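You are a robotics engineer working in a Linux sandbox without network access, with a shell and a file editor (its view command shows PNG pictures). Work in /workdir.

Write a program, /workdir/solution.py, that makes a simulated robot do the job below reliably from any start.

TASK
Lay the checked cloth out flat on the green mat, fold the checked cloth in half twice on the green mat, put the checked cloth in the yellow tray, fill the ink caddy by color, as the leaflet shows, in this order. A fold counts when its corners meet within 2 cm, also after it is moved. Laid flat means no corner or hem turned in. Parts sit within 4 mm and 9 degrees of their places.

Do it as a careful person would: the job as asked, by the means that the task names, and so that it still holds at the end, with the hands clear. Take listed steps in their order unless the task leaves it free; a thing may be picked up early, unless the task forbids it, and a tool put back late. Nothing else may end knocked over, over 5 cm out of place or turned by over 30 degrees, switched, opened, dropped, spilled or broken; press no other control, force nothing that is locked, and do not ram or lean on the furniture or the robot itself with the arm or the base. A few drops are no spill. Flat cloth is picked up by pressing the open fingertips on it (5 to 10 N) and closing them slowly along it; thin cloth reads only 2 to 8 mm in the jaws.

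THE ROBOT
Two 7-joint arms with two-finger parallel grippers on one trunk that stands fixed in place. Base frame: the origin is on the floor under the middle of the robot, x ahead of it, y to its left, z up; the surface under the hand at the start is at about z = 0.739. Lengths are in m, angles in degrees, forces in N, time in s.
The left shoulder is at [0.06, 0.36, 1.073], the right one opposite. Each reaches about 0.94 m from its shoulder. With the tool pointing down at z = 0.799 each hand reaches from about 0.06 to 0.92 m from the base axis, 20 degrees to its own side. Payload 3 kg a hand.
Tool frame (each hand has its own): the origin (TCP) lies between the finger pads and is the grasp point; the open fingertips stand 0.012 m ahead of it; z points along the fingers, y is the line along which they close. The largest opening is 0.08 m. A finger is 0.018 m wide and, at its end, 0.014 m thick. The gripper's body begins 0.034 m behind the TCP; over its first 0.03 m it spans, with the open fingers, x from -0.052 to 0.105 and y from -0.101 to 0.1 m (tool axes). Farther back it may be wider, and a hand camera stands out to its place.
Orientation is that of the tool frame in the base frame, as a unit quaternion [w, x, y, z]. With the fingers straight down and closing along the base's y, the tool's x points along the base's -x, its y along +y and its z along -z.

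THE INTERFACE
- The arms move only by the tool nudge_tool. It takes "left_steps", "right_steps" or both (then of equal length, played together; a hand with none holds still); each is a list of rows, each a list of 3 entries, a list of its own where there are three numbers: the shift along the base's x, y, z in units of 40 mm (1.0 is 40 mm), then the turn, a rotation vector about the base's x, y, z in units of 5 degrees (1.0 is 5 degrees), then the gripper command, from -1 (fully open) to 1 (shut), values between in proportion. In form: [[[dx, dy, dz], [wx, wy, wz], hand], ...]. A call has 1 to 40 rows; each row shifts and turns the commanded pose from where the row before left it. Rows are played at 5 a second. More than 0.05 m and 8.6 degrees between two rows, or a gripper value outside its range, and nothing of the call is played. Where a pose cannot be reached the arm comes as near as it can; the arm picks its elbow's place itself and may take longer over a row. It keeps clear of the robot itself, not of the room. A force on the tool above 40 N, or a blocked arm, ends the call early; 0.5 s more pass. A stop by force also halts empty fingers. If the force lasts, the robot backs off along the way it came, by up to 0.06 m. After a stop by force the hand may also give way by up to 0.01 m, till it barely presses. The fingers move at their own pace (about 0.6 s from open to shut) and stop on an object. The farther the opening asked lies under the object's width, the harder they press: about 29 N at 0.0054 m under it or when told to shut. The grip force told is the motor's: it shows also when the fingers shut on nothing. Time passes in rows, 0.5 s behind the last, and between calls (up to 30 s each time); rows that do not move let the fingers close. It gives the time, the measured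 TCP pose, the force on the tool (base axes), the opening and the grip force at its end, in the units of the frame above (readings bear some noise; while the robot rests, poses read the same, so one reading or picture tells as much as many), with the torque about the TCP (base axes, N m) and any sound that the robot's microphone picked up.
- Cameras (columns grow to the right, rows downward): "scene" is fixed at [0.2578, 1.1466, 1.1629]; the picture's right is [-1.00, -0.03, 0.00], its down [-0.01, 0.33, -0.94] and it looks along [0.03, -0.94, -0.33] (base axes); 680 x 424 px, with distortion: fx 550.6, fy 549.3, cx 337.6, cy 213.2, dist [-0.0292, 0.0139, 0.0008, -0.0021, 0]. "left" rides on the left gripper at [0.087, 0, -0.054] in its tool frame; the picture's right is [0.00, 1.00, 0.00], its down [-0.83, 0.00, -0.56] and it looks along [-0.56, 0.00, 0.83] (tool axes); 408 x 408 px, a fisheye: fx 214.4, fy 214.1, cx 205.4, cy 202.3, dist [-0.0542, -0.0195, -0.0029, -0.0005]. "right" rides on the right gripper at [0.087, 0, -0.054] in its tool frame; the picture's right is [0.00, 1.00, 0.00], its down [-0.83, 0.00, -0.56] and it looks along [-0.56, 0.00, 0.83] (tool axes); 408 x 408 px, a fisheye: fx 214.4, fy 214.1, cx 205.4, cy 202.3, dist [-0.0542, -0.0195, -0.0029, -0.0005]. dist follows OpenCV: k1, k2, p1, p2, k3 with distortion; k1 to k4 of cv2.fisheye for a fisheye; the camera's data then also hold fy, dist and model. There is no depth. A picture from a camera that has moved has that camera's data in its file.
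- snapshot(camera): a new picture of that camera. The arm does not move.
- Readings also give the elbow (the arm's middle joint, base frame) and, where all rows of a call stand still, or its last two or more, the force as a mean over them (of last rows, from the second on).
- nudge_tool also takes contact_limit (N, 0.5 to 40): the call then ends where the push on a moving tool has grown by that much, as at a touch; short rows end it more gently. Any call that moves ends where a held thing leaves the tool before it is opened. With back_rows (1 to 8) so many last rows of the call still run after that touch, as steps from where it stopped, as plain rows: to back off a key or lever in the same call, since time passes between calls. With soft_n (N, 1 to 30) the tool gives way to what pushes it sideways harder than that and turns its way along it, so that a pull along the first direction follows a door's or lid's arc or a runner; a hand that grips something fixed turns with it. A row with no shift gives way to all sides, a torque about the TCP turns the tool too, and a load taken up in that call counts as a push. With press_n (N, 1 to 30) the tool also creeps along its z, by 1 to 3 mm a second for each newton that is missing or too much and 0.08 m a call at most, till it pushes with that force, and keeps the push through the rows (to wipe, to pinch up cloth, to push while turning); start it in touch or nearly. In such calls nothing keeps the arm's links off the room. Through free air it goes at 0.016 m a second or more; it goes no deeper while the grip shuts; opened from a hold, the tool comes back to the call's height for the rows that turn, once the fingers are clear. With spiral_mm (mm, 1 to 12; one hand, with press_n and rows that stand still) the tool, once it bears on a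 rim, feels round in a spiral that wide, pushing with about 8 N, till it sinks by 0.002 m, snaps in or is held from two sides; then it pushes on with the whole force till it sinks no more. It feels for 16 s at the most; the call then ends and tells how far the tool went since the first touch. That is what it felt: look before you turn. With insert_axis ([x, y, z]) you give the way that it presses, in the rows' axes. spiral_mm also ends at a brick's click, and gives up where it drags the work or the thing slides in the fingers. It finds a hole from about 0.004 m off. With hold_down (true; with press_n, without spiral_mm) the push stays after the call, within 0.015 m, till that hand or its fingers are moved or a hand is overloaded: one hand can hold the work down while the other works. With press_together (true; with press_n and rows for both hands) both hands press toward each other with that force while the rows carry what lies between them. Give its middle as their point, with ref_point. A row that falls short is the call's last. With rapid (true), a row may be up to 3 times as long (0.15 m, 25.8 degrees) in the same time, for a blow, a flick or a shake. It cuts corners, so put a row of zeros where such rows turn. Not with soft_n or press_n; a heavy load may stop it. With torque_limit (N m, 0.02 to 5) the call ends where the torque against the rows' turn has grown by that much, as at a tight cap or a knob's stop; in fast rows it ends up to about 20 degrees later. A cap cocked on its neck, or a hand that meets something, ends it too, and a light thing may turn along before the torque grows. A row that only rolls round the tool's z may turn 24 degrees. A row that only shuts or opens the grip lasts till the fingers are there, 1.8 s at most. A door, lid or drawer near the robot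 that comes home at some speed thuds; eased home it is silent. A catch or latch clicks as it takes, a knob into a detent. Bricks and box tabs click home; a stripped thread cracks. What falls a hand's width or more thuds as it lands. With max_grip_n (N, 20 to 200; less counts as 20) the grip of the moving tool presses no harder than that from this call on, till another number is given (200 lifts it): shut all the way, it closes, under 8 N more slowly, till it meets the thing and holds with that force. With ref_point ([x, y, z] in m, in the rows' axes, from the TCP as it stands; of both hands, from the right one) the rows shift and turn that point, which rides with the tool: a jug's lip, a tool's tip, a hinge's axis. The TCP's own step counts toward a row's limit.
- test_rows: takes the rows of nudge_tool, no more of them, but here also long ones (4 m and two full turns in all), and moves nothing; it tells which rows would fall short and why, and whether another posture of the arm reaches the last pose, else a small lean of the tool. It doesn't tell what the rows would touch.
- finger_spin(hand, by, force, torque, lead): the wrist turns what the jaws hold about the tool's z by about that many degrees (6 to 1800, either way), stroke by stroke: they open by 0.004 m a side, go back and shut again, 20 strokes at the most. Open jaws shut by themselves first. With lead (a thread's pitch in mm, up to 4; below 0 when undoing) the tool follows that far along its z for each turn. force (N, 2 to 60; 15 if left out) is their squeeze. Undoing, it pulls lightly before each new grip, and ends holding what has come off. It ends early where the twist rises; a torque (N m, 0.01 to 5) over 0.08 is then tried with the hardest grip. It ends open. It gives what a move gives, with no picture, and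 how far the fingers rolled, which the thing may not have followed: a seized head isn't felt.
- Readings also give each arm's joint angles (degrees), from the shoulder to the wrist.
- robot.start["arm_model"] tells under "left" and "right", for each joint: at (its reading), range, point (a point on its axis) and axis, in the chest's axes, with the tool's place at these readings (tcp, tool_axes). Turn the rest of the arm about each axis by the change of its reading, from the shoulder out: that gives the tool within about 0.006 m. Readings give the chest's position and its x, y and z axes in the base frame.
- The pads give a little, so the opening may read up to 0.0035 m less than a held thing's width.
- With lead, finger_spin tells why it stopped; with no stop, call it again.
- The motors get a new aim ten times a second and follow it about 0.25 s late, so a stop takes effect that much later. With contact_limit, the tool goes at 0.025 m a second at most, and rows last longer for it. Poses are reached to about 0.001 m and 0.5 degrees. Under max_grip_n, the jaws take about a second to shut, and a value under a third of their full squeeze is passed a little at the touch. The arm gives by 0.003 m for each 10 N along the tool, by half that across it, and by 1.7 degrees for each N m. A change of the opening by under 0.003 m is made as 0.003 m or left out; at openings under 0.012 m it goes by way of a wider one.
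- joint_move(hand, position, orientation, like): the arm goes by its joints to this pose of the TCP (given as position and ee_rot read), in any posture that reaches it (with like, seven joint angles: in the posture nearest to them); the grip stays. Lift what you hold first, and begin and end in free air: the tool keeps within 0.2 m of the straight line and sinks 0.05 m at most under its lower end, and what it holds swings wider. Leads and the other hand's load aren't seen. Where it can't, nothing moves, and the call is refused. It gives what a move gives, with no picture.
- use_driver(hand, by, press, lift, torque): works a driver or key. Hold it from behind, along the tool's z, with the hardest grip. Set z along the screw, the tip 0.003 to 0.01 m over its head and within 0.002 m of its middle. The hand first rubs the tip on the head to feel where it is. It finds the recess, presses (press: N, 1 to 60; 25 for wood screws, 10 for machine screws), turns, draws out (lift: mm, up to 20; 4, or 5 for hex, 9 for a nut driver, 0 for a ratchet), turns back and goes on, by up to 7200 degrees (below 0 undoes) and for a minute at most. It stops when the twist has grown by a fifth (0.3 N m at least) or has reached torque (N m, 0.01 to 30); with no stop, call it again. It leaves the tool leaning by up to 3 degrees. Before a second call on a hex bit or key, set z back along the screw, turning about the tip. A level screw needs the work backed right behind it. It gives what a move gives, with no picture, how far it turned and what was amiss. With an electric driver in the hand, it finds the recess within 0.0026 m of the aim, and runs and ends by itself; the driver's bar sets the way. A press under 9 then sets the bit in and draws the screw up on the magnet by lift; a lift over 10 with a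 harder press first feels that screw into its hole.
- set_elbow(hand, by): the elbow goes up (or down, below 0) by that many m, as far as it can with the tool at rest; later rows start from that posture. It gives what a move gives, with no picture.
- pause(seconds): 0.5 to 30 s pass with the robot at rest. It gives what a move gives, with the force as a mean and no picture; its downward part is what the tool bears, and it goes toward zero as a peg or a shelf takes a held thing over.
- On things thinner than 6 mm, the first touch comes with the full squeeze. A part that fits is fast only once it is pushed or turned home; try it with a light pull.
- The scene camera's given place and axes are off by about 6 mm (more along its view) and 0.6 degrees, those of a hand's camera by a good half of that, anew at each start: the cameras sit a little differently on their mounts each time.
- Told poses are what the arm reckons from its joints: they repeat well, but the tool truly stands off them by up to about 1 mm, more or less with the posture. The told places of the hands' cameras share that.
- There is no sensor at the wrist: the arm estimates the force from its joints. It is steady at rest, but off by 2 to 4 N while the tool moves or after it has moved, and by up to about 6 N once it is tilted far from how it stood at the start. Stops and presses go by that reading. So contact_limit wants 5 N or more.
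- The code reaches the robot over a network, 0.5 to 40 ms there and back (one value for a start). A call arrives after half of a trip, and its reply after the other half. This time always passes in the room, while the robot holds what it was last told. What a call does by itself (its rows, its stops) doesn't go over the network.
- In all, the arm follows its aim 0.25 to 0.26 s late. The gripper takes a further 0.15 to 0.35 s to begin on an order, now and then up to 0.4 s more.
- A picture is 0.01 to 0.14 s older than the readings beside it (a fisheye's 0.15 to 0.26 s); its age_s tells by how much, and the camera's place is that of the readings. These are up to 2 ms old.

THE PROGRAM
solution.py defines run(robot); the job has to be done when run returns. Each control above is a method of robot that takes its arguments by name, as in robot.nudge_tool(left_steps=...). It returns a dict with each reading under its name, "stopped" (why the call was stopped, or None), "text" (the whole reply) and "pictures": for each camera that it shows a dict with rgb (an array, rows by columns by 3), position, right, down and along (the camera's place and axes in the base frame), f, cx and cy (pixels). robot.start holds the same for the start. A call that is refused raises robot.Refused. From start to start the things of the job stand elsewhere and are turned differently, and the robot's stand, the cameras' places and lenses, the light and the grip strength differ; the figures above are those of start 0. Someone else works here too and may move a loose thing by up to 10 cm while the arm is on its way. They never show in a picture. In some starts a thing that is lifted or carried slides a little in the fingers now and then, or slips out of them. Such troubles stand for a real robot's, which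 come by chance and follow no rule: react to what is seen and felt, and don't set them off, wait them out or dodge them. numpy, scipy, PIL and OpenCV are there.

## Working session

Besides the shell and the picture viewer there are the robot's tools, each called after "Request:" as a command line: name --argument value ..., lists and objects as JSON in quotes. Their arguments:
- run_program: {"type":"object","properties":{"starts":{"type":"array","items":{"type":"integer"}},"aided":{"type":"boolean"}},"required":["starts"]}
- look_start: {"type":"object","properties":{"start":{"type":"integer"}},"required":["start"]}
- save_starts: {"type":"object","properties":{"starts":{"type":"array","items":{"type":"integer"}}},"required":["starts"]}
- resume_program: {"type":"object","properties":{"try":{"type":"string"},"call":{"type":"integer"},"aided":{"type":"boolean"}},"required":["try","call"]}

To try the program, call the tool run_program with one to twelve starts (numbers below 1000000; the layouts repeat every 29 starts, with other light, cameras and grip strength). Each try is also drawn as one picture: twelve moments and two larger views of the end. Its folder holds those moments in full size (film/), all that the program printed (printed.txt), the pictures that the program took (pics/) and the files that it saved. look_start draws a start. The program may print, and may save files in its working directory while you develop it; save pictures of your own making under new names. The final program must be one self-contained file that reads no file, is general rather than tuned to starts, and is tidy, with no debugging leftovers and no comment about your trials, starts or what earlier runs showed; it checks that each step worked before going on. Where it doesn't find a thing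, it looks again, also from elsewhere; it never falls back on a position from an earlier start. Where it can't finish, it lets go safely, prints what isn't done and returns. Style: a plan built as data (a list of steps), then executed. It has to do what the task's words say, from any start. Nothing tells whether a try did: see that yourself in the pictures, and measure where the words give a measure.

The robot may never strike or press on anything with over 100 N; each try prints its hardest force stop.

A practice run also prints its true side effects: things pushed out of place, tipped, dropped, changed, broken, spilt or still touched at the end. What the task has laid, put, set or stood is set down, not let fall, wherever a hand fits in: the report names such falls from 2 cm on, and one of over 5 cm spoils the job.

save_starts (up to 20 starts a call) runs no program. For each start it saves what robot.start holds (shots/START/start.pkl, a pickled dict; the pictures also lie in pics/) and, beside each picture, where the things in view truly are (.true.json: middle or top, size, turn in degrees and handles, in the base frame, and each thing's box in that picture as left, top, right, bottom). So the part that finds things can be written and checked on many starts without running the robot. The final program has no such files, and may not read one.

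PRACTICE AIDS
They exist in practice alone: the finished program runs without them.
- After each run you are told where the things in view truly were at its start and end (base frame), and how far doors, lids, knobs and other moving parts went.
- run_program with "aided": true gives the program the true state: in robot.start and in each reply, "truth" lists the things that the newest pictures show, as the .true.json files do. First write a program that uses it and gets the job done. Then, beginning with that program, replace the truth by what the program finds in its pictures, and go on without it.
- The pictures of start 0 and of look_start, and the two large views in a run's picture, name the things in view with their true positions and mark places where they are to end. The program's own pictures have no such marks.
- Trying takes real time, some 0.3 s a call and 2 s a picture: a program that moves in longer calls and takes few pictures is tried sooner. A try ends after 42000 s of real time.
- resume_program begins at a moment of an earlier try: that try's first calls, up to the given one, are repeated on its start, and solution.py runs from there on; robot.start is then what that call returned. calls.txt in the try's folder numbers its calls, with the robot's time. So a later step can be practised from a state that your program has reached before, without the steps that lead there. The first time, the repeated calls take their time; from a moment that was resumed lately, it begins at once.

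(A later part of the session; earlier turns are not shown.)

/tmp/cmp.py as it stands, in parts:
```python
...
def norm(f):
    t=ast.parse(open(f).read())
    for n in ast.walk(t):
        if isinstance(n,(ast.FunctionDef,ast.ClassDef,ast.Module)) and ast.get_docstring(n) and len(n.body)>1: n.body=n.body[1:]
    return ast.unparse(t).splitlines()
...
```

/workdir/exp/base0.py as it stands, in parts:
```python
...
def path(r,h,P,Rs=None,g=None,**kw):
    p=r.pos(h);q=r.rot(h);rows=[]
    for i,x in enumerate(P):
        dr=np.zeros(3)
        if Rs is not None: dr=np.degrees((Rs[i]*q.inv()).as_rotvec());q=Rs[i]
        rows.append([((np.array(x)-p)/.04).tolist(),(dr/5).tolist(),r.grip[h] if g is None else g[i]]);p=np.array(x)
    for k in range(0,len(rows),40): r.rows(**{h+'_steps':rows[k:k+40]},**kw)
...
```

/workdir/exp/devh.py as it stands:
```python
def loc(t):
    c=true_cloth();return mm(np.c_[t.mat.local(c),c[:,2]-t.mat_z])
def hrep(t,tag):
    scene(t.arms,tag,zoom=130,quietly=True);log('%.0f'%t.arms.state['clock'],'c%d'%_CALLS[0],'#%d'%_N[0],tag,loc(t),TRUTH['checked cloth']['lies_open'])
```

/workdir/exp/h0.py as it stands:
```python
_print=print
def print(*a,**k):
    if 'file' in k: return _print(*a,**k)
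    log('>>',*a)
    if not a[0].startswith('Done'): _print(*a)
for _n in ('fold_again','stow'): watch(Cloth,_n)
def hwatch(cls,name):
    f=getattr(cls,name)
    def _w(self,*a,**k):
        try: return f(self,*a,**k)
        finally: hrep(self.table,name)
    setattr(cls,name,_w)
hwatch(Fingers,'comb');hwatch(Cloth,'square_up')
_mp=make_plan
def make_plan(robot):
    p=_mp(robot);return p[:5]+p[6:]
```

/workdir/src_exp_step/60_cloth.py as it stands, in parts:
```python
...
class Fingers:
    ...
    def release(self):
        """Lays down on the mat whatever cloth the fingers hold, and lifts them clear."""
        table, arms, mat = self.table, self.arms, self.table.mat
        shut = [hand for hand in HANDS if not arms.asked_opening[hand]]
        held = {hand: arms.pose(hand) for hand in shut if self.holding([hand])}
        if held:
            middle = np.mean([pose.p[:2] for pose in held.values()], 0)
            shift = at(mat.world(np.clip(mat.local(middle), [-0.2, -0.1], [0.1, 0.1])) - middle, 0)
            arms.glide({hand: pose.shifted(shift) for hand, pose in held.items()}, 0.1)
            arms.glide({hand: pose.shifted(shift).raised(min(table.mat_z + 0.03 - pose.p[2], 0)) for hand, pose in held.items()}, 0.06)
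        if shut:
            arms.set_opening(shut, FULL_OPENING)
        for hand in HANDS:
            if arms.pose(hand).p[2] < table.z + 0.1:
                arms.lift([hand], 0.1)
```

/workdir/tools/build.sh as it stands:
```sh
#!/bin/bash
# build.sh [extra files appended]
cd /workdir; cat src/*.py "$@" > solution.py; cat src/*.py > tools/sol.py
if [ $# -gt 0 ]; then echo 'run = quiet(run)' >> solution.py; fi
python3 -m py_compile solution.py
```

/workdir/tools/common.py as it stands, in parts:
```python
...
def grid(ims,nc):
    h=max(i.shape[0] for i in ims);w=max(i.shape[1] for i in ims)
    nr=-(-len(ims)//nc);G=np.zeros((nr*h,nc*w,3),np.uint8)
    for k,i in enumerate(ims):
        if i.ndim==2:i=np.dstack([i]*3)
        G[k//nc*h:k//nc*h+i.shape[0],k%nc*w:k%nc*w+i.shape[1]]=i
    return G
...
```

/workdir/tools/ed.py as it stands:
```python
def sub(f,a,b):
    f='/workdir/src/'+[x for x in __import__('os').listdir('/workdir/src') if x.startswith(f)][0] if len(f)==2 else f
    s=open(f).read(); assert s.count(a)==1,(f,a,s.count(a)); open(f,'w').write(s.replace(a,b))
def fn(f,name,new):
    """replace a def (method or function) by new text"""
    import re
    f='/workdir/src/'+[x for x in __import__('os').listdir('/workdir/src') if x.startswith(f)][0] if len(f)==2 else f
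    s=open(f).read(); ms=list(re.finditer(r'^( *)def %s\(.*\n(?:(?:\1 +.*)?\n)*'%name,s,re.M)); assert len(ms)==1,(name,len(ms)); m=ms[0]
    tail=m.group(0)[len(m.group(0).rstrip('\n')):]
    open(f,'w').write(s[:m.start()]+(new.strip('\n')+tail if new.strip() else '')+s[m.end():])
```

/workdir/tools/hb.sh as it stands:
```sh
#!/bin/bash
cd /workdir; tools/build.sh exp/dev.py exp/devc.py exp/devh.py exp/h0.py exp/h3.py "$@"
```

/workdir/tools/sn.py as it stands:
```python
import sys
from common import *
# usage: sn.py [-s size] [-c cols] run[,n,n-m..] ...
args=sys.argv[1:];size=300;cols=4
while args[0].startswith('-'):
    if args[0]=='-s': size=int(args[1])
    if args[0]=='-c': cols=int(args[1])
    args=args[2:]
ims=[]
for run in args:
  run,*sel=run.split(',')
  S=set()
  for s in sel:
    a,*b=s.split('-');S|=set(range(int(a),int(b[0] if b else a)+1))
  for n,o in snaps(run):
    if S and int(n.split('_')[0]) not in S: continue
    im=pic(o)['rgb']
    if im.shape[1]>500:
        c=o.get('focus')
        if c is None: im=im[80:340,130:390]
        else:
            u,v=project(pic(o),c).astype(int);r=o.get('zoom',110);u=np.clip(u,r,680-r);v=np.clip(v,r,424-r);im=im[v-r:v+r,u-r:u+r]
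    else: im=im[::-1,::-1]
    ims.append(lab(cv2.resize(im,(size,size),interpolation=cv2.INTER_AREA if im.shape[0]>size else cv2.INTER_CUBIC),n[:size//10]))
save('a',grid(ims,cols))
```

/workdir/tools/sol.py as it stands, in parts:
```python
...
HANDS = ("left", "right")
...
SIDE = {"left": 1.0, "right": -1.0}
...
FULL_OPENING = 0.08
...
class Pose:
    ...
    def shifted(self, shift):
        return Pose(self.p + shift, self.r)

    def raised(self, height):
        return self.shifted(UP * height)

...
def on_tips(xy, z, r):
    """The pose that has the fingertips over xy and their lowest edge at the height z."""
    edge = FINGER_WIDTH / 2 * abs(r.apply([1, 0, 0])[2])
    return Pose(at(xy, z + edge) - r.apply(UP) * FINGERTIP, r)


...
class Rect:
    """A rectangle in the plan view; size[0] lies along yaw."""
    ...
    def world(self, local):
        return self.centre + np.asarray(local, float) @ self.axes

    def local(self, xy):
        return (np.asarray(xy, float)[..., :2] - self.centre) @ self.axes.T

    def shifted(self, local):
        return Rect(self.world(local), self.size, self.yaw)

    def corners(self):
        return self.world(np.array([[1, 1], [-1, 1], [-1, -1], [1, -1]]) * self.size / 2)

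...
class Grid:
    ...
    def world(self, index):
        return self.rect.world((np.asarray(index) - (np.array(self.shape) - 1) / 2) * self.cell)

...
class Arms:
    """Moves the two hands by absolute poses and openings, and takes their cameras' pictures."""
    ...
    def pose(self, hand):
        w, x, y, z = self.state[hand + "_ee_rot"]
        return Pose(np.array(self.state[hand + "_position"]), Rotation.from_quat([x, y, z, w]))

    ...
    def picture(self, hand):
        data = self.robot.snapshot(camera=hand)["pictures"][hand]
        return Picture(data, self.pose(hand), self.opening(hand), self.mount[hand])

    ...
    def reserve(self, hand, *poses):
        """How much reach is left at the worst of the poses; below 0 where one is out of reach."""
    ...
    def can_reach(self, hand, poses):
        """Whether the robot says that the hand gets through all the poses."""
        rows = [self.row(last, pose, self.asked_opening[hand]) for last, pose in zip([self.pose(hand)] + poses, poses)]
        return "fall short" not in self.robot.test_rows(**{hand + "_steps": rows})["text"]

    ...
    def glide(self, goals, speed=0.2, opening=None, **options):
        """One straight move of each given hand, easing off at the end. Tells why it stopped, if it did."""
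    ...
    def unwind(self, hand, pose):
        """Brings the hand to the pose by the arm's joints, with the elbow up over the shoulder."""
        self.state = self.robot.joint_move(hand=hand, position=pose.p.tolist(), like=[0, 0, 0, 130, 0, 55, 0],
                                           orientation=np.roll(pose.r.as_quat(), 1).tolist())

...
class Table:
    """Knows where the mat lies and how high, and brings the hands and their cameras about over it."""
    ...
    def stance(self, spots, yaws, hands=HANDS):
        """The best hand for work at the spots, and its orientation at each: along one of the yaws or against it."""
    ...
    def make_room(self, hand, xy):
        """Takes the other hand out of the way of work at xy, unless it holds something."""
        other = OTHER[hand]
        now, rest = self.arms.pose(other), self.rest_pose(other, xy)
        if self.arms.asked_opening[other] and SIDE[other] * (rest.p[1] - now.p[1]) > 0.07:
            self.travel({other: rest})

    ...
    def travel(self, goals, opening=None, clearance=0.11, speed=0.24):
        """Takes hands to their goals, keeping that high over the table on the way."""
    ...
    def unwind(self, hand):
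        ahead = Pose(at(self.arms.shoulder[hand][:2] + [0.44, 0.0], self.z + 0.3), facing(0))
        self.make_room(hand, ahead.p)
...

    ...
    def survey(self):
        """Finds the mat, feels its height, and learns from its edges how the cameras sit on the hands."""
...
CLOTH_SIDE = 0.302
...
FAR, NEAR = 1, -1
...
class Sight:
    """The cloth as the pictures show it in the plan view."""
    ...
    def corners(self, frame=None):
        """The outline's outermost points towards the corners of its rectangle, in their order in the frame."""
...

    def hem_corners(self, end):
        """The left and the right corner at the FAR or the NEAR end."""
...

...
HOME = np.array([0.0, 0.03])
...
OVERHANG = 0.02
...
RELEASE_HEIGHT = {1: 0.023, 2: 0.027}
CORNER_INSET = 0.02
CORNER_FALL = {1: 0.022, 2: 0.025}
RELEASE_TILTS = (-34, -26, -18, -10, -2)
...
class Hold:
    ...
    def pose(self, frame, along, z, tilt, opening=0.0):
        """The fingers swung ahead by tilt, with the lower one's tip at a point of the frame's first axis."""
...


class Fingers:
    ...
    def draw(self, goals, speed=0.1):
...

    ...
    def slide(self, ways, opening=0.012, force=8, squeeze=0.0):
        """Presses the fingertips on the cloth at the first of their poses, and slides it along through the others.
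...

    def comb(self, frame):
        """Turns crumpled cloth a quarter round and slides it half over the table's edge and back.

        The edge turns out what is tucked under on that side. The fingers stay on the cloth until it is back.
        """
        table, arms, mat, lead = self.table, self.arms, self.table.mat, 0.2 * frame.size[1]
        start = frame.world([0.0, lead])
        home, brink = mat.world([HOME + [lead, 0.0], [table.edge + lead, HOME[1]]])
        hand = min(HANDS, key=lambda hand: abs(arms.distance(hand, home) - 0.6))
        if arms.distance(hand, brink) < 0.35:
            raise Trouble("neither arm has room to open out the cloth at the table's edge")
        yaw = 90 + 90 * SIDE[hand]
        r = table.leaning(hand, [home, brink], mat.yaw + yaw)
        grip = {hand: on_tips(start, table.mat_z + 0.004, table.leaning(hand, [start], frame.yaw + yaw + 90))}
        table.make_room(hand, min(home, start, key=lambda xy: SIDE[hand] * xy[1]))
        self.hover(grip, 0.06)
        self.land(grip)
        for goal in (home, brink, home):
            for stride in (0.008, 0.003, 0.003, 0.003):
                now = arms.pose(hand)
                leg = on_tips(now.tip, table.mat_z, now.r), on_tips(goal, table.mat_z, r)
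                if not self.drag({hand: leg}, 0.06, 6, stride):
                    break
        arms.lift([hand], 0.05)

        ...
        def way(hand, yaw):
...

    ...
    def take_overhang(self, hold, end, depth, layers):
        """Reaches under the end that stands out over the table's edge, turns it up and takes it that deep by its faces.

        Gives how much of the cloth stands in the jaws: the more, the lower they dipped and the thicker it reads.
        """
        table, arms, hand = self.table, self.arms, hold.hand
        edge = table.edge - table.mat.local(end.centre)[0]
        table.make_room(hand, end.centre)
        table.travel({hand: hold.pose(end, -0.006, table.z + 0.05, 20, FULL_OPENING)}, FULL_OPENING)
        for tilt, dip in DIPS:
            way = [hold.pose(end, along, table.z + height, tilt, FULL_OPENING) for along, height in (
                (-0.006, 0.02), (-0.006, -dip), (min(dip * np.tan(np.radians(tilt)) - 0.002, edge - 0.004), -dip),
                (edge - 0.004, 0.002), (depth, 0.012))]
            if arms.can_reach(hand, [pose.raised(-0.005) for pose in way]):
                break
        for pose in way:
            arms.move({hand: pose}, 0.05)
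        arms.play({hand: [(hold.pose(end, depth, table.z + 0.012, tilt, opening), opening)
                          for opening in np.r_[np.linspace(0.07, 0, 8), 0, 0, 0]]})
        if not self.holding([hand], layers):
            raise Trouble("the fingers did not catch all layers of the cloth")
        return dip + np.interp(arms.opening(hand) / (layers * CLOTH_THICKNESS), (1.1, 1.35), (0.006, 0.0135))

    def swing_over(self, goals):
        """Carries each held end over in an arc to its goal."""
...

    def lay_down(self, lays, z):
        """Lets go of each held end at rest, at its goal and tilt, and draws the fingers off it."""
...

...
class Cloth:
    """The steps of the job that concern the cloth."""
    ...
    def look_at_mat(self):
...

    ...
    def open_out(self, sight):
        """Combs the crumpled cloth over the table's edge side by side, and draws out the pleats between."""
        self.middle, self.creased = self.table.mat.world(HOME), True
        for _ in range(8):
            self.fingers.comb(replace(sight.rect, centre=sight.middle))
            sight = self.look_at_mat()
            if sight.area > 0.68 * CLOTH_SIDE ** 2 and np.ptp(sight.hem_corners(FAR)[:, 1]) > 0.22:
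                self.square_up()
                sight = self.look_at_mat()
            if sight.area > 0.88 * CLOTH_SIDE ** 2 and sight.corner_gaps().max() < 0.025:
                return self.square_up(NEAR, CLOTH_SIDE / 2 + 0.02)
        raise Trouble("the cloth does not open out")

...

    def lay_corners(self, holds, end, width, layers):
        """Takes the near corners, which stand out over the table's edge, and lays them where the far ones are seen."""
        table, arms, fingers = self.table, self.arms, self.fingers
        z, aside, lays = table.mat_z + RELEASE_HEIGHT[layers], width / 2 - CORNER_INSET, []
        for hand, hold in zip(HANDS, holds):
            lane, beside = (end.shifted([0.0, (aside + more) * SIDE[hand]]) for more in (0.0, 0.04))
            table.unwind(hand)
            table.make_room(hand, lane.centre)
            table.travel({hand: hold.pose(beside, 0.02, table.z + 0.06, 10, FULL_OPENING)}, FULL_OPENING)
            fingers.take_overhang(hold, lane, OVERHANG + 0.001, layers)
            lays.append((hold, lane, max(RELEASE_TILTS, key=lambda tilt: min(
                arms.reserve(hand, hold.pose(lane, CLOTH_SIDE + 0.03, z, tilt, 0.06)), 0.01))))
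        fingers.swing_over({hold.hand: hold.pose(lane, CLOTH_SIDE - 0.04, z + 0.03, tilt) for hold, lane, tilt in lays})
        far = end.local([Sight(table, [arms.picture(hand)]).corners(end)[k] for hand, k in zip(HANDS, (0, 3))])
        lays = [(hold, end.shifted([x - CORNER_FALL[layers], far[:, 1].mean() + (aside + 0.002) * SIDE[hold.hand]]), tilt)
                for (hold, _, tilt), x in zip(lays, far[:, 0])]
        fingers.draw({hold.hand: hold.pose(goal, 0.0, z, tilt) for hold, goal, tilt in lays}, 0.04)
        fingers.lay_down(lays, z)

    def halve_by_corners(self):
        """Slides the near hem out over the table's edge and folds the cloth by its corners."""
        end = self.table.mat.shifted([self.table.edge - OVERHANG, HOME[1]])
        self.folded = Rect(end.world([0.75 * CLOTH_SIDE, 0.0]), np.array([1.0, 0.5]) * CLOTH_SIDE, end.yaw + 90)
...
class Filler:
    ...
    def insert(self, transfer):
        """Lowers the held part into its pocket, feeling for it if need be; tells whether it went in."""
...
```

```bash
cd /workdir/tools; grep -E 'sight' ../runs/194_start1204/log.txt | cut -c1-100 | head -10; python3 sn.py -s 380 -c 4 194_start1204,12,14,17,20,23,26 185_start421,26,32,41,50,59,71
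```

```text
   sight [12] at [-120,318] size [157,125] yaw -41.6 area 0.20 gaps [4,3,34,25]
   sight [14, 15] at [-63,37] size [249,146] yaw -7.5 area 0.38 gaps [32,4,10,1]
   sight [17, 18] at [-2,47] size [157,302] yaw -0.9 area 0.51 gaps [1,2,0,18]
   sight [20, 21] at [-7,26] size [308,166] yaw 3.2 area 0.56 gaps [5,0,10,2]
   sight [23, 24] at [-5,30] size [166,307] yaw 1.8 area 0.56 gaps [7,15,3,5]
   sight [26, 27] at [-9,26] size [303,164] yaw 7.2 area 0.56 gaps [7,1,6,9]
   sight [29, 30] at [1,37] size [163,304] yaw -0.5 area 0.56 gaps [1,5,9,6]
   sight [32, 33] at [1,31] size [305,164] yaw 0.0 area 0.57 gaps [5,5,8,1]
   sight [35, 36] at [-6,29] size [164,306] yaw 1.0 area 0.57 gaps [9,11,3,5]
   sight [37, 38] at [-6,29] size [164,305] yaw 1.0 area 0.57 gaps [9,10,3,5]
```

View /workdir/v/a.png

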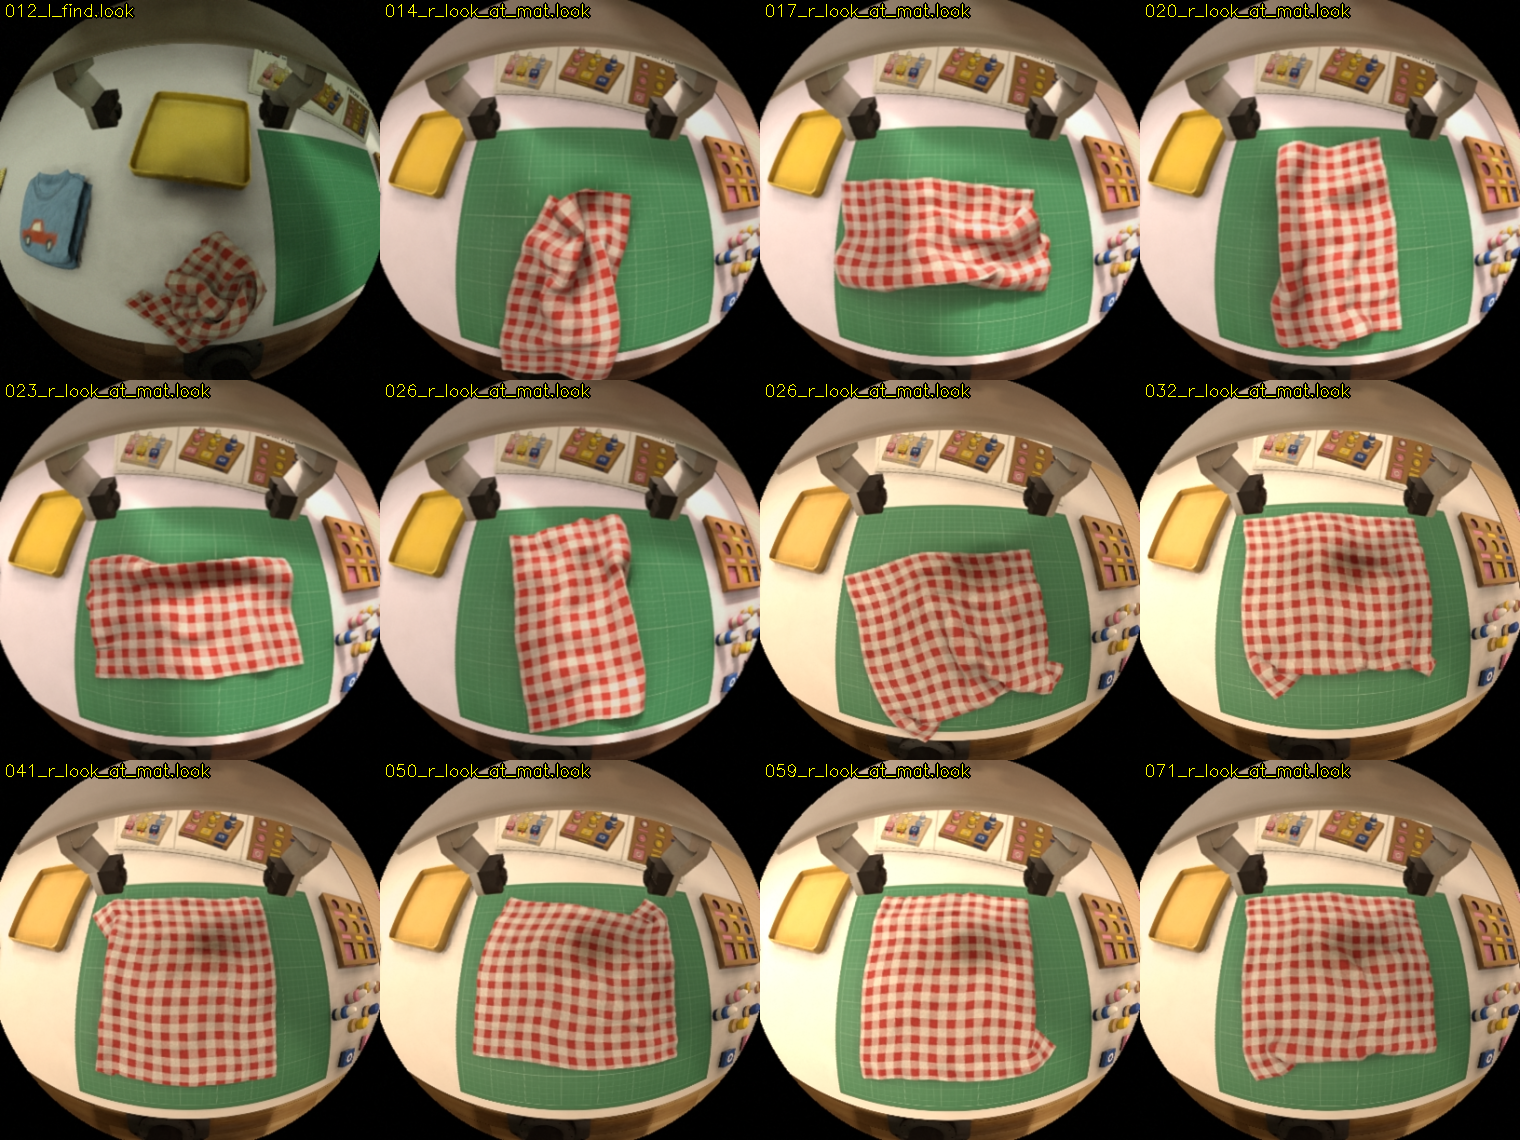

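```bash
cd /workdir; python3 - <<'E'
import sys; sys.path.insert(0,'tools')
from ed import *
sub('60','''            if arms.can_reach(hand, [pose.raised(-0.005) for pose in way]):
                break
''','''            lowest = [pose.raised(-0.005) for pose in way]
            if arms.can_reach(hand, lowest):
                arms.glide({hand: way[0]}, 0.05)
                if arms.can_reach(hand, lowest):
                    break
''')
fn('66','lay_corners','''
    def lay_corners(self, holds, end, width, layers):
        """Takes the near corners, which stand out over the table's edge, and lays them where the far ones are seen."""
        table, arms, fingers = self.table, self.arms, self.fingers
        z, aside, lays = table.mat_z + RELEASE_HEIGHT[layers], width / 2 - CORNER_INSET, []
        for hand, hold in zip(HANDS, holds):
            lane, beside = (end.shifted([0.0, (aside + more) * SIDE[hand]]) for more in (0.0, 0.04))
            table.unwind(hand)
            table.make_room(hand, lane.centre)
            table.travel({hand: hold.pose(beside, 0.02, table.z + 0.11, 10, FULL_OPENING)}, FULL_OPENING)
            fingers.take_overhang(hold, lane, OVERHANG + 0.001, layers)
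            goal = lane.shifted([CLOTH_SIDE - 0.035, 0.002 * SIDE[hand]])
            lays.append((hold, goal, max(RELEASE_TILTS, key=lambda tilt: min(
                arms.reserve(hand, hold.pose(goal, 0.06, z, tilt, 0.06)), 0.01))))
        fingers.swing_over({hold.hand: hold.pose(goal, -0.045, z + 0.025, tilt) for hold, goal, tilt in lays})
        for short in (0.015, 0.0):
            far = end.local([Sight(table, [arms.picture(hand)]).corners(end)[k] for hand, k in zip(HANDS, (0, 3))])
            far[:, 1] = far[:, 1].mean() + np.array([1, -1]) * (aside + 0.002)
            lays = [(hold, end.shifted(xy - CORNER_FALL[layers]), tilt) for (hold, _, tilt), xy in zip(lays, far)]
            fingers.draw({hold.hand: hold.pose(goal, -short, z + short / 3, tilt) for hold, goal, tilt in lays}, 0.04)
        fingers.lay_down(lays, z)
''')
sub('60','{1: 0.022, 2: 0.025}','{1: (0.023, -0.002), 2: (0.028, 0.0)}')
E
grep -n 'Done: lay' -B2 runs/194_start1175/log.txt | head -3 | cut -c1-80
cat > exp/h4.py <<'E'
def run(robot):
    a=Arms(robot);t=Table(a);t.survey();c=Cloth(t);mat=t.mat;c.creased=True
    hrep(t,'begin')
    for k in range(2):
        sight,ways,end=c.look_at_mat(),{},NEAR
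        for hand,corner in zip(HANDS,sight.hem_corners(end)):
            near=sight.grid.xy[sight.mask]; near=near[np.linalg.norm(near-corner,axis=1)<0.02].mean(0)
            goal=mat.world(HOME+[(CLOTH_SIDE/2+0.02)*end,SIDE[hand]*(CLOTH_SIDE/2-0.008)])
            _,(r,_)=t.stance([goal,near],[mat.yaw-SIDE[hand]*90],[hand])
            ways[hand]=[on_tips(near,t.mat_z,r),on_tips(goal,t.mat_z,r)]
        t.travel({hand: way[0].shifted([0, 0.05 * SIDE[hand], 0.12]) for hand, way in ways.items()})
        c.fingers.slide(ways,0.002);hrep(t,'tips')
    c.look_at_mat()
E
tools/hb.sh exp/h4.py
```

```text
17-185 c113 #32 square_up [[154,-117,10],[149,182,2],[-127,186,12],[-137,-95,7]]
18-   sight [33, 34] at [9,42] size [294,288] yaw -2.1 area 0.94 gaps [9,5,4,7]
19:>> Done: lay the cloth out flat on the mat
```

Request:
resume_program --try "185_start421" --call 119 --aided true

```text
start 421: the program ran to its end; ended at 297 s after 42 calls; force stops 0; side effects: none; picture: runs/195_start421/film.png
truly, at the start (base frame, m): checked cloth middle [0.547, 0.201, 0.765], its own corners [[0.527, 0.331, 0.75], [0.519, 0.13, 0.749], [0.642, 0.208, 0.747], [0.578, 0.262, 0.747]], 26% lying open; green mat top [0.688, -0.1, 0.749], turned -86.0 degrees; yellow tray top [0.824, 0.239, 0.751], turned -95.0 degrees; pink ink cube middle [0.557, -0.442, 0.757], turned 174.0 degrees; pink dauber middle [0.677, -0.5, 0.773], turned -111.0 degrees; pink ink refill middle [0.663, -0.362, 0.777], turned -86.0 degrees; yellow ink cube middle [0.575, -0.513, 0.757], turned -66.0 degrees; yellow dauber middle [0.609, -0.378, 0.773], turned -64.0 degrees; yellow ink refill middle [0.675, -0.407, 0.777], turned -60.0 degrees; blue ink cube middle [0.546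, -0.364, 0.757], turned -92.0 degrees; blue dauber middle [0.627, -0.434, 0.773], turned -62.0 degrees; blue ink refill middle [0.638, -0.322, 0.777], turned -125.0 degrees; yellow tray middle [0.824, 0.239, 0.761], turned -95.0 degrees; folded blue baby t-shirt middle [0.645, 0.493, 0.775]; folded blue baby t-shirt middle [0.64, 0.486, 0.756]
truly, at the end (base frame, m): checked cloth middle [0.633, -0.077, 0.751], its own corners [[0.777, 0.079, 0.75], [0.487, 0.041, 0.749], [0.539, -0.233, 0.749], [0.78, -0.206, 0.749]], 87% lying open; green mat top [0.688, -0.1, 0.749], turned -86.0 degrees; yellow tray top [0.824, 0.239, 0.751], turned -95.0 degrees; pink ink cube middle [0.557, -0.442, 0.757], turned 174.0 degrees; pink dauber middle [0.677, -0.5, 0.773], turned -111.0 degrees; pink ink refill middle [0.663, -0.362, 0.777], turned -86.0 degrees; yellow ink cube middle [0.575, -0.513, 0.757], turned -66.0 degrees; yellow dauber middle [0.609, -0.378, 0.773], turned -64.0 degrees; yellow ink refill middle [0.675, -0.407, 0.777], turned -60.0 degrees; blue ink cube middle [0.546, -0.364, 0.757], turned -92.0 degrees; blue dauber middle [0.627, -0.434, 0.773], turned -62.0 degrees; blue ink refill middle [0.638, -0.322, 0.777], turned -125.0 degrees; ink caddy leaflet middle [1.036, -0.1, 0.879], turned -99.0 degrees; yellow tray middle [0.824, 0.239, 0.761], turned -95.0 degrees; folded blue baby t-shirt middle [0.645, 0.493, 0.775]; folded blue baby t-shirt middle [0.64, 0.486, 0.756]
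```

```bash
cd /workdir; cut -c1-140 runs/195*/log.txt; cd tools; python3 sn.py -s 380 -c 4 195,2,6,10
```

```text
236 c1 #1 begin [[151,182,2],[-134,106,1],[-93,-126,1],[152,-119,1]] 0.82
   sight [2, 3] at [29,21] size [251,286] yaw 0.4 area 0.81 gaps [1,19,2,3]
260 c17 #4 slide 1.9 1.7 sides [285, 290, 278, 241] top 19 0.85
260 c18 #5 tips [[104,174,2],[-186,157,1],[-157,-120,1],[85,-111,1]] 0.85
   sight [6, 7] at [-36,29] size [258,292] yaw -3.0 area 0.84 gaps [5,0,5,10]
285 c34 #8 slide 1.9 1.9 sides [285, 292, 278, 242] top 15 0.87
285 c35 #9 tips [[101,173,2],[-191,154,1],[-158,-122,1],[85,-112,1]] 0.87
   sight [10, 11] at [-38,27] size [257,294] yaw -2.7 area 0.84 gaps [4,1,5,12]
```

View /workdir/v/a.png

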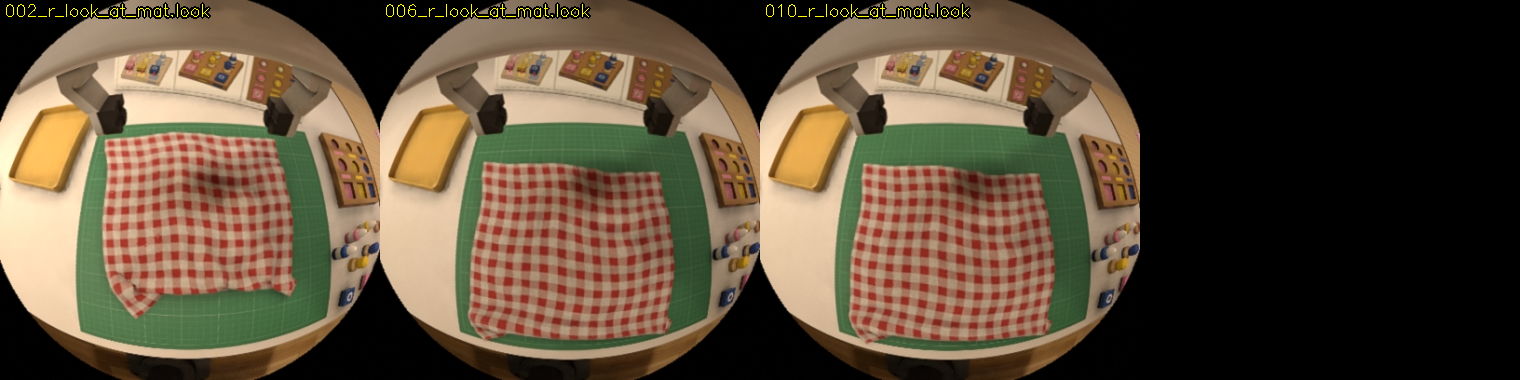

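```bash
cd /workdir; cat > exp/h4.py <<'E'
def run(robot):
    a=Arms(robot);t=Table(a);t.survey();c=Cloth(t);mat=t.mat;c.creased=True
    hrep(t,'begin')
    for pair in ((0,2),(1,3),(0,2),(1,3)):
        sight,ways=c.look_at_mat(),{}
        goals=Rect(mat.world(HOME),np.full(2,CLOTH_SIDE-0.008),mat.yaw).corners()
        for hand,k in zip(HANDS,pair):
            corner=sight.corners()[k]
            near=sight.grid.xy[sight.mask]; near=near[np.linalg.norm(near-corner,axis=1)<0.02].mean(0)
            goal=goals[k]
            _,(r,_)=t.stance([goal,near],[mat.yaw-SIDE[hand]*y for y in (35,60,90)],[hand])
            ways[hand]=[on_tips(near,t.mat_z,r),on_tips(goal,t.mat_z,r)]
        t.travel({hand: way[0].shifted([0, 0.05 * SIDE[hand], 0.12]) for hand, way in ways.items()})
        c.fingers.slide(ways,0.002);hrep(t,'tips')
    c.look_at_mat()
E
tools/hb.sh exp/h4.py
```

```text
(no output)
```

Request:
resume_program --try "185_start421" --call 119 --aided true

```text
start 421: the program ran to its end; ended at 338 s after 76 calls; force stops 0; side effects: none; picture: runs/196_start421/film.png
truly, at the start (base frame, m): checked cloth middle [0.547, 0.201, 0.765], its own corners [[0.527, 0.331, 0.75], [0.519, 0.13, 0.749], [0.642, 0.208, 0.747], [0.578, 0.262, 0.747]], 26% lying open; green mat top [0.688, -0.1, 0.749], turned -86.0 degrees; yellow tray top [0.824, 0.239, 0.751], turned -95.0 degrees; pink ink cube middle [0.557, -0.442, 0.757], turned 174.0 degrees; pink dauber middle [0.677, -0.5, 0.773], turned -111.0 degrees; pink ink refill middle [0.663, -0.362, 0.777], turned -86.0 degrees; yellow ink cube middle [0.575, -0.513, 0.757], turned -66.0 degrees; yellow dauber middle [0.609, -0.378, 0.773], turned -64.0 degrees; yellow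 ink refill middle [0.675, -0.407, 0.777], turned -60.0 degrees; blue ink cube middle [0.546, -0.364, 0.757], turned -92.0 degrees; blue dauber middle [0.627, -0.434, 0.773], turned -62.0 degrees; blue ink refill middle [0.638, -0.322, 0.777], turned -125.0 degrees; yellow tray middle [0.824, 0.239, 0.761], turned -95.0 degrees; folded blue baby t-shirt middle [0.645, 0.493, 0.775]; folded blue baby t-shirt middle [0.64, 0.486, 0.756]
truly, at the end (base frame, m): checked cloth middle [0.688, -0.071, 0.751], its own corners [[0.821, 0.089, 0.75], [0.528, 0.061, 0.749], [0.606, -0.211, 0.749], [0.846, -0.208, 0.749]], 85% lying open; green mat top [0.688, -0.1, 0.749], turned -86.0 degrees; yellow tray top [0.824, 0.239, 0.751], turned -95.0 degrees; pink ink cube middle [0.557, -0.442, 0.757], turned 174.0 degrees; pink dauber middle [0.677, -0.5, 0.773], turned -111.0 degrees; pink ink refill middle [0.663, -0.362, 0.777], turned -86.0 degrees; yellow ink cube middle [0.575, -0.513, 0.757], turned -66.0 degrees; yellow dauber middle [0.609, -0.378, 0.773], turned -64.0 degrees; yellow ink refill middle [0.675, -0.407, 0.777], turned -60.0 degrees; blue ink cube middle [0.546, -0.364, 0.757], turned -92.0 degrees; blue dauber middle [0.627, -0.434, 0.773], turned -62.0 degrees; blue ink refill middle [0.638, -0.322, 0.777], turned -125.0 degrees; ink caddy leaflet middle [1.036, -0.1, 0.879], turned -99.0 degrees; yellow tray middle [0.824, 0.239, 0.761], turned -95.0 degrees; folded blue baby t-shirt middle [0.645, 0.493, 0.775]; folded blue baby t-shirt middle [0.64, 0.486, 0.756]
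```

```bash
cd /workdir; cut -c1-140 runs/196*/log.txt | grep -v tips; cd tools; python3 sn.py -s 380 -c 4 196,6,10,14,18
```

```text
236 c1 #1 begin [[151,182,2],[-134,106,1],[-93,-126,1],[152,-119,1]] 0.82
   sight [2, 3] at [30,21] size [250,287] yaw 0.5 area 0.81 gaps [1,19,3,3]
260 c17 #4 slide 2.9 1.7 sides [297, 292, 227, 243] top 17 0.75
   sight [6, 7] at [10,23] size [229,288] yaw -6.7 area 0.74 gaps [10,30,1,10]
283 c34 #8 slide 1.7 1.9 sides [290, 282, 246, 234] top 17 0.77
   sight [10, 11] at [3,18] size [240,283] yaw 6.5 area 0.76 gaps [3,8,24,10]
305 c51 #12 slide 1.7 1.7 sides [285, 287, 267, 239] top 16 0.79
   sight [14, 15] at [-7,19] size [249,280] yaw -1.2 area 0.78 gaps [14,6,7,3]
328 c68 #16 slide 1.7 1.9 sides [298, 294, 282, 240] top 20 0.85
   sight [18, 19] at [12,27] size [257,297] yaw 1.0 area 0.86 gaps [6,6,17,3]
```

View /workdir/v/a.png

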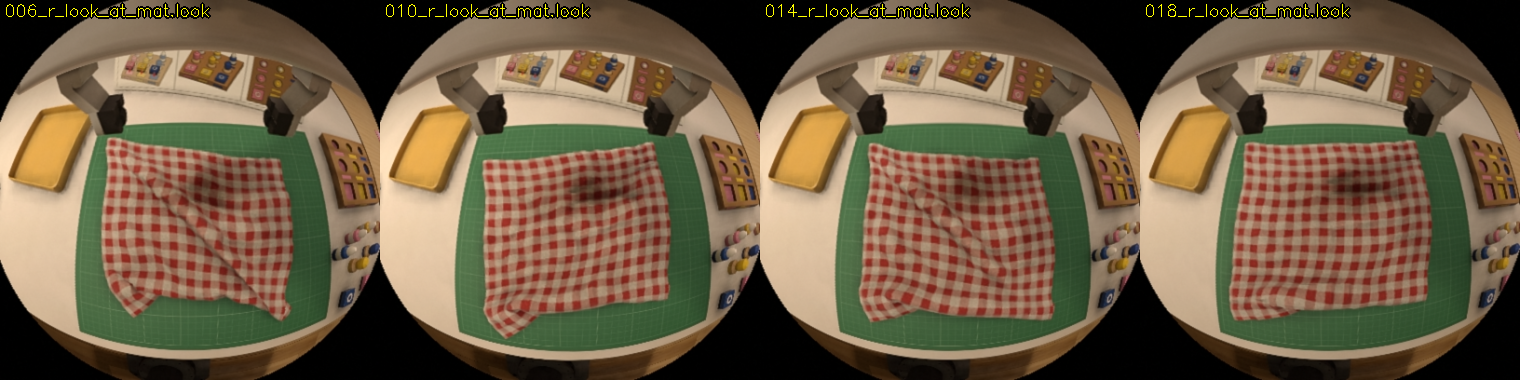

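```bash
cd /workdir; python3 - <<'E'
import sys; sys.path.insert(0,'tools')
from ed import *
sub('60','''    def comb(self, frame):
        """Turns crumpled cloth a quarter round and slides it half over the table's edge and back.
''','''    def comb(self, frame, deep):
        """Turns crumpled cloth a quarter round and slides half of it, or most if deep, over the table's edge and back.
''')
sub('60','''        table, arms, mat, lead = self.table, self.arms, self.table.mat, 0.2 * frame.size[1]
''','''        table, arms, mat = self.table, self.arms, self.table.mat
        lead = (0.34 if deep else 0.2) * frame.size[1]
''')
sub('60','[table.edge + lead, HOME[1]]','[table.edge + (0.03 if deep else lead), HOME[1]]')
sub('66','''        for _ in range(8):
            self.fingers.comb(replace(sight.rect, centre=sight.middle))
''','''        for sides_done in range(10):
            deep = sides_done >= 4 and sight.area < 0.68 * CLOTH_SIDE ** 2
            self.fingers.comb(replace(sight.rect, centre=sight.middle), deep)
''')
E
grep ' comb ' runs/194_start1204/log.txt | cut -c1-100 | head -6
cat > exp/h4.py <<'E'
def run(robot):
    a=Arms(robot);t=Table(a);t.survey();c=Cloth(t);mat=t.mat;c.creased=True
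    hrep(t,'begin')
    for k in range(2):
        sight=c.look_at_mat()
        c.fingers.comb(replace(sight.rect, centre=sight.middle), True)
    c.look_at_mat()
E
tools/hb.sh exp/h4.py
```

```text
82 c42 #13 comb [[-232,138,0],[-216,99,-4],[63,20,1],[54,62,4]] 0.48
112 c56 #16 comb [[77,207,9],[32,182,1],[-8,-105,1],[60,-91,6]] 0.51
144 c70 #19 comb [[155,-47,9],[129,-3,1],[-163,23,1],[-141,-62,8]] 0.55
177 c84 #22 comb [[-86,-128,10],[-41,-103,1],[1,185,1],[-98,159,8]] 0.55
208 c98 #25 comb [[-178,88,7],[-142,63,1],[148,24,1],[116,128,8]] 0.56
240 c112 #28 comb [[83,194,7],[51,162,1],[-26,-121,1],[83,-104,8]] 0.56
```

Request:
resume_program --try "194_start1204" --call 86 --aided true

```text
start 1204: the program ran to its end; ended at 249 s after 33 calls; force stops 0; side effects: none; picture: runs/197_start1204/film.png
truly, at the start (base frame, m): checked cloth middle [0.547, 0.201, 0.765], its own corners [[0.527, 0.331, 0.75], [0.519, 0.13, 0.749], [0.642, 0.208, 0.747], [0.578, 0.262, 0.747]], 26% lying open; green mat top [0.688, -0.1, 0.749], turned -86.0 degrees; yellow tray top [0.824, 0.239, 0.751], turned -95.0 degrees; pink ink cube middle [0.557, -0.442, 0.757], turned 174.0 degrees; pink dauber middle [0.677, -0.5, 0.773], turned -111.0 degrees; pink ink refill middle [0.663, -0.362, 0.777], turned -86.0 degrees; yellow ink cube middle [0.575, -0.513, 0.757], turned -66.0 degrees; yellow dauber middle [0.609, -0.378, 0.773], turned -64.0 degrees; yellow ink refill middle [0.675, -0.407, 0.777], turned -60.0 degrees; blue ink cube middle [0.546, -0.364, 0.757], turned -92.0 degrees; blue dauber middle [0.627, -0.434, 0.773], turned -62.0 degrees; blue ink refill middle [0.638, -0.322, 0.777], turned -125.0 degrees; yellow tray middle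 [0.824, 0.239, 0.761], turned -95.0 degrees
truly, at the end (base frame, m): checked cloth middle [0.62, -0.072, 0.751], its own corners [[0.755, 0.097, 0.756], [0.463, 0.056, 0.761], [0.495, -0.22, 0.759], [0.78, -0.198, 0.755]], 98% lying open; green mat top [0.688, -0.1, 0.749], turned -86.0 degrees; yellow tray top [0.824, 0.239, 0.751], turned -95.0 degrees; pink ink cube middle [0.557, -0.442, 0.757], turned 174.0 degrees; pink dauber middle [0.677, -0.5, 0.773], turned -111.0 degrees; pink ink refill middle [0.663, -0.362, 0.777], turned -86.0 degrees; yellow ink cube middle [0.575, -0.513, 0.757], turned -66.0 degrees; yellow dauber middle [0.609, -0.378, 0.773], turned -64.0 degrees; yellow ink refill middle [0.675, -0.407, 0.777], turned -60.0 degrees; blue ink cube middle [0.546, -0.364, 0.757], turned -92.0 degrees; blue dauber middle [0.627, -0.434, 0.773], turned -62.0 degrees; blue ink refill middle [0.638, -0.322, 0.777], turned -125.0 degrees; ink caddy leaflet middle [1.036, -0.1, 0.879], turned -99.0 degrees; yellow tray middle [0.824, 0.239, 0.761], turned -95.0 degrees; folded blue baby t-shirt middle [0.645, 0.493, 0.775]; oak ink caddy middle [0.807, -0.418, 0.758], turned -86.0 degrees
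```

```bash
cd /workdir; cut -c1-140 runs/197*/log.txt
```

```text
179 c1 #1 begin [[-86,-128,10],[-41,-103,1],[1,185,1],[-98,159,8]] 0.55
   sight [2, 3] at [-5,29] size [166,306] yaw 2.0 area 0.56 gaps [7,12,2,5]
213 c14 #4 comb [[-182,84,7],[-155,45,1],[137,29,1],[112,126,9]] 0.56
   sight [5, 6] at [-13,22] size [306,166] yaw 7.1 area 0.57 gaps [9,1,4,4]
246 c28 #7 comb [[79,192,8],[-215,171,13],[-202,-106,11],[84,-104,7]] 0.98
   sight [8, 9] at [-51,33] size [268,293] yaw 0.7 area 0.87 gaps [1,10,4,3]
```

```bash
cd /workdir; tools/hb.sh; cp -r src src_exp_2245; python3 -c "
print([29*k+4 for k in range(46,51)]+[29*k+15 for k in range(46,53)])"
```

```text
[1338, 1367, 1396, 1425, 1454, 1349, 1378, 1407, 1436, 1465, 1494, 1523]
```

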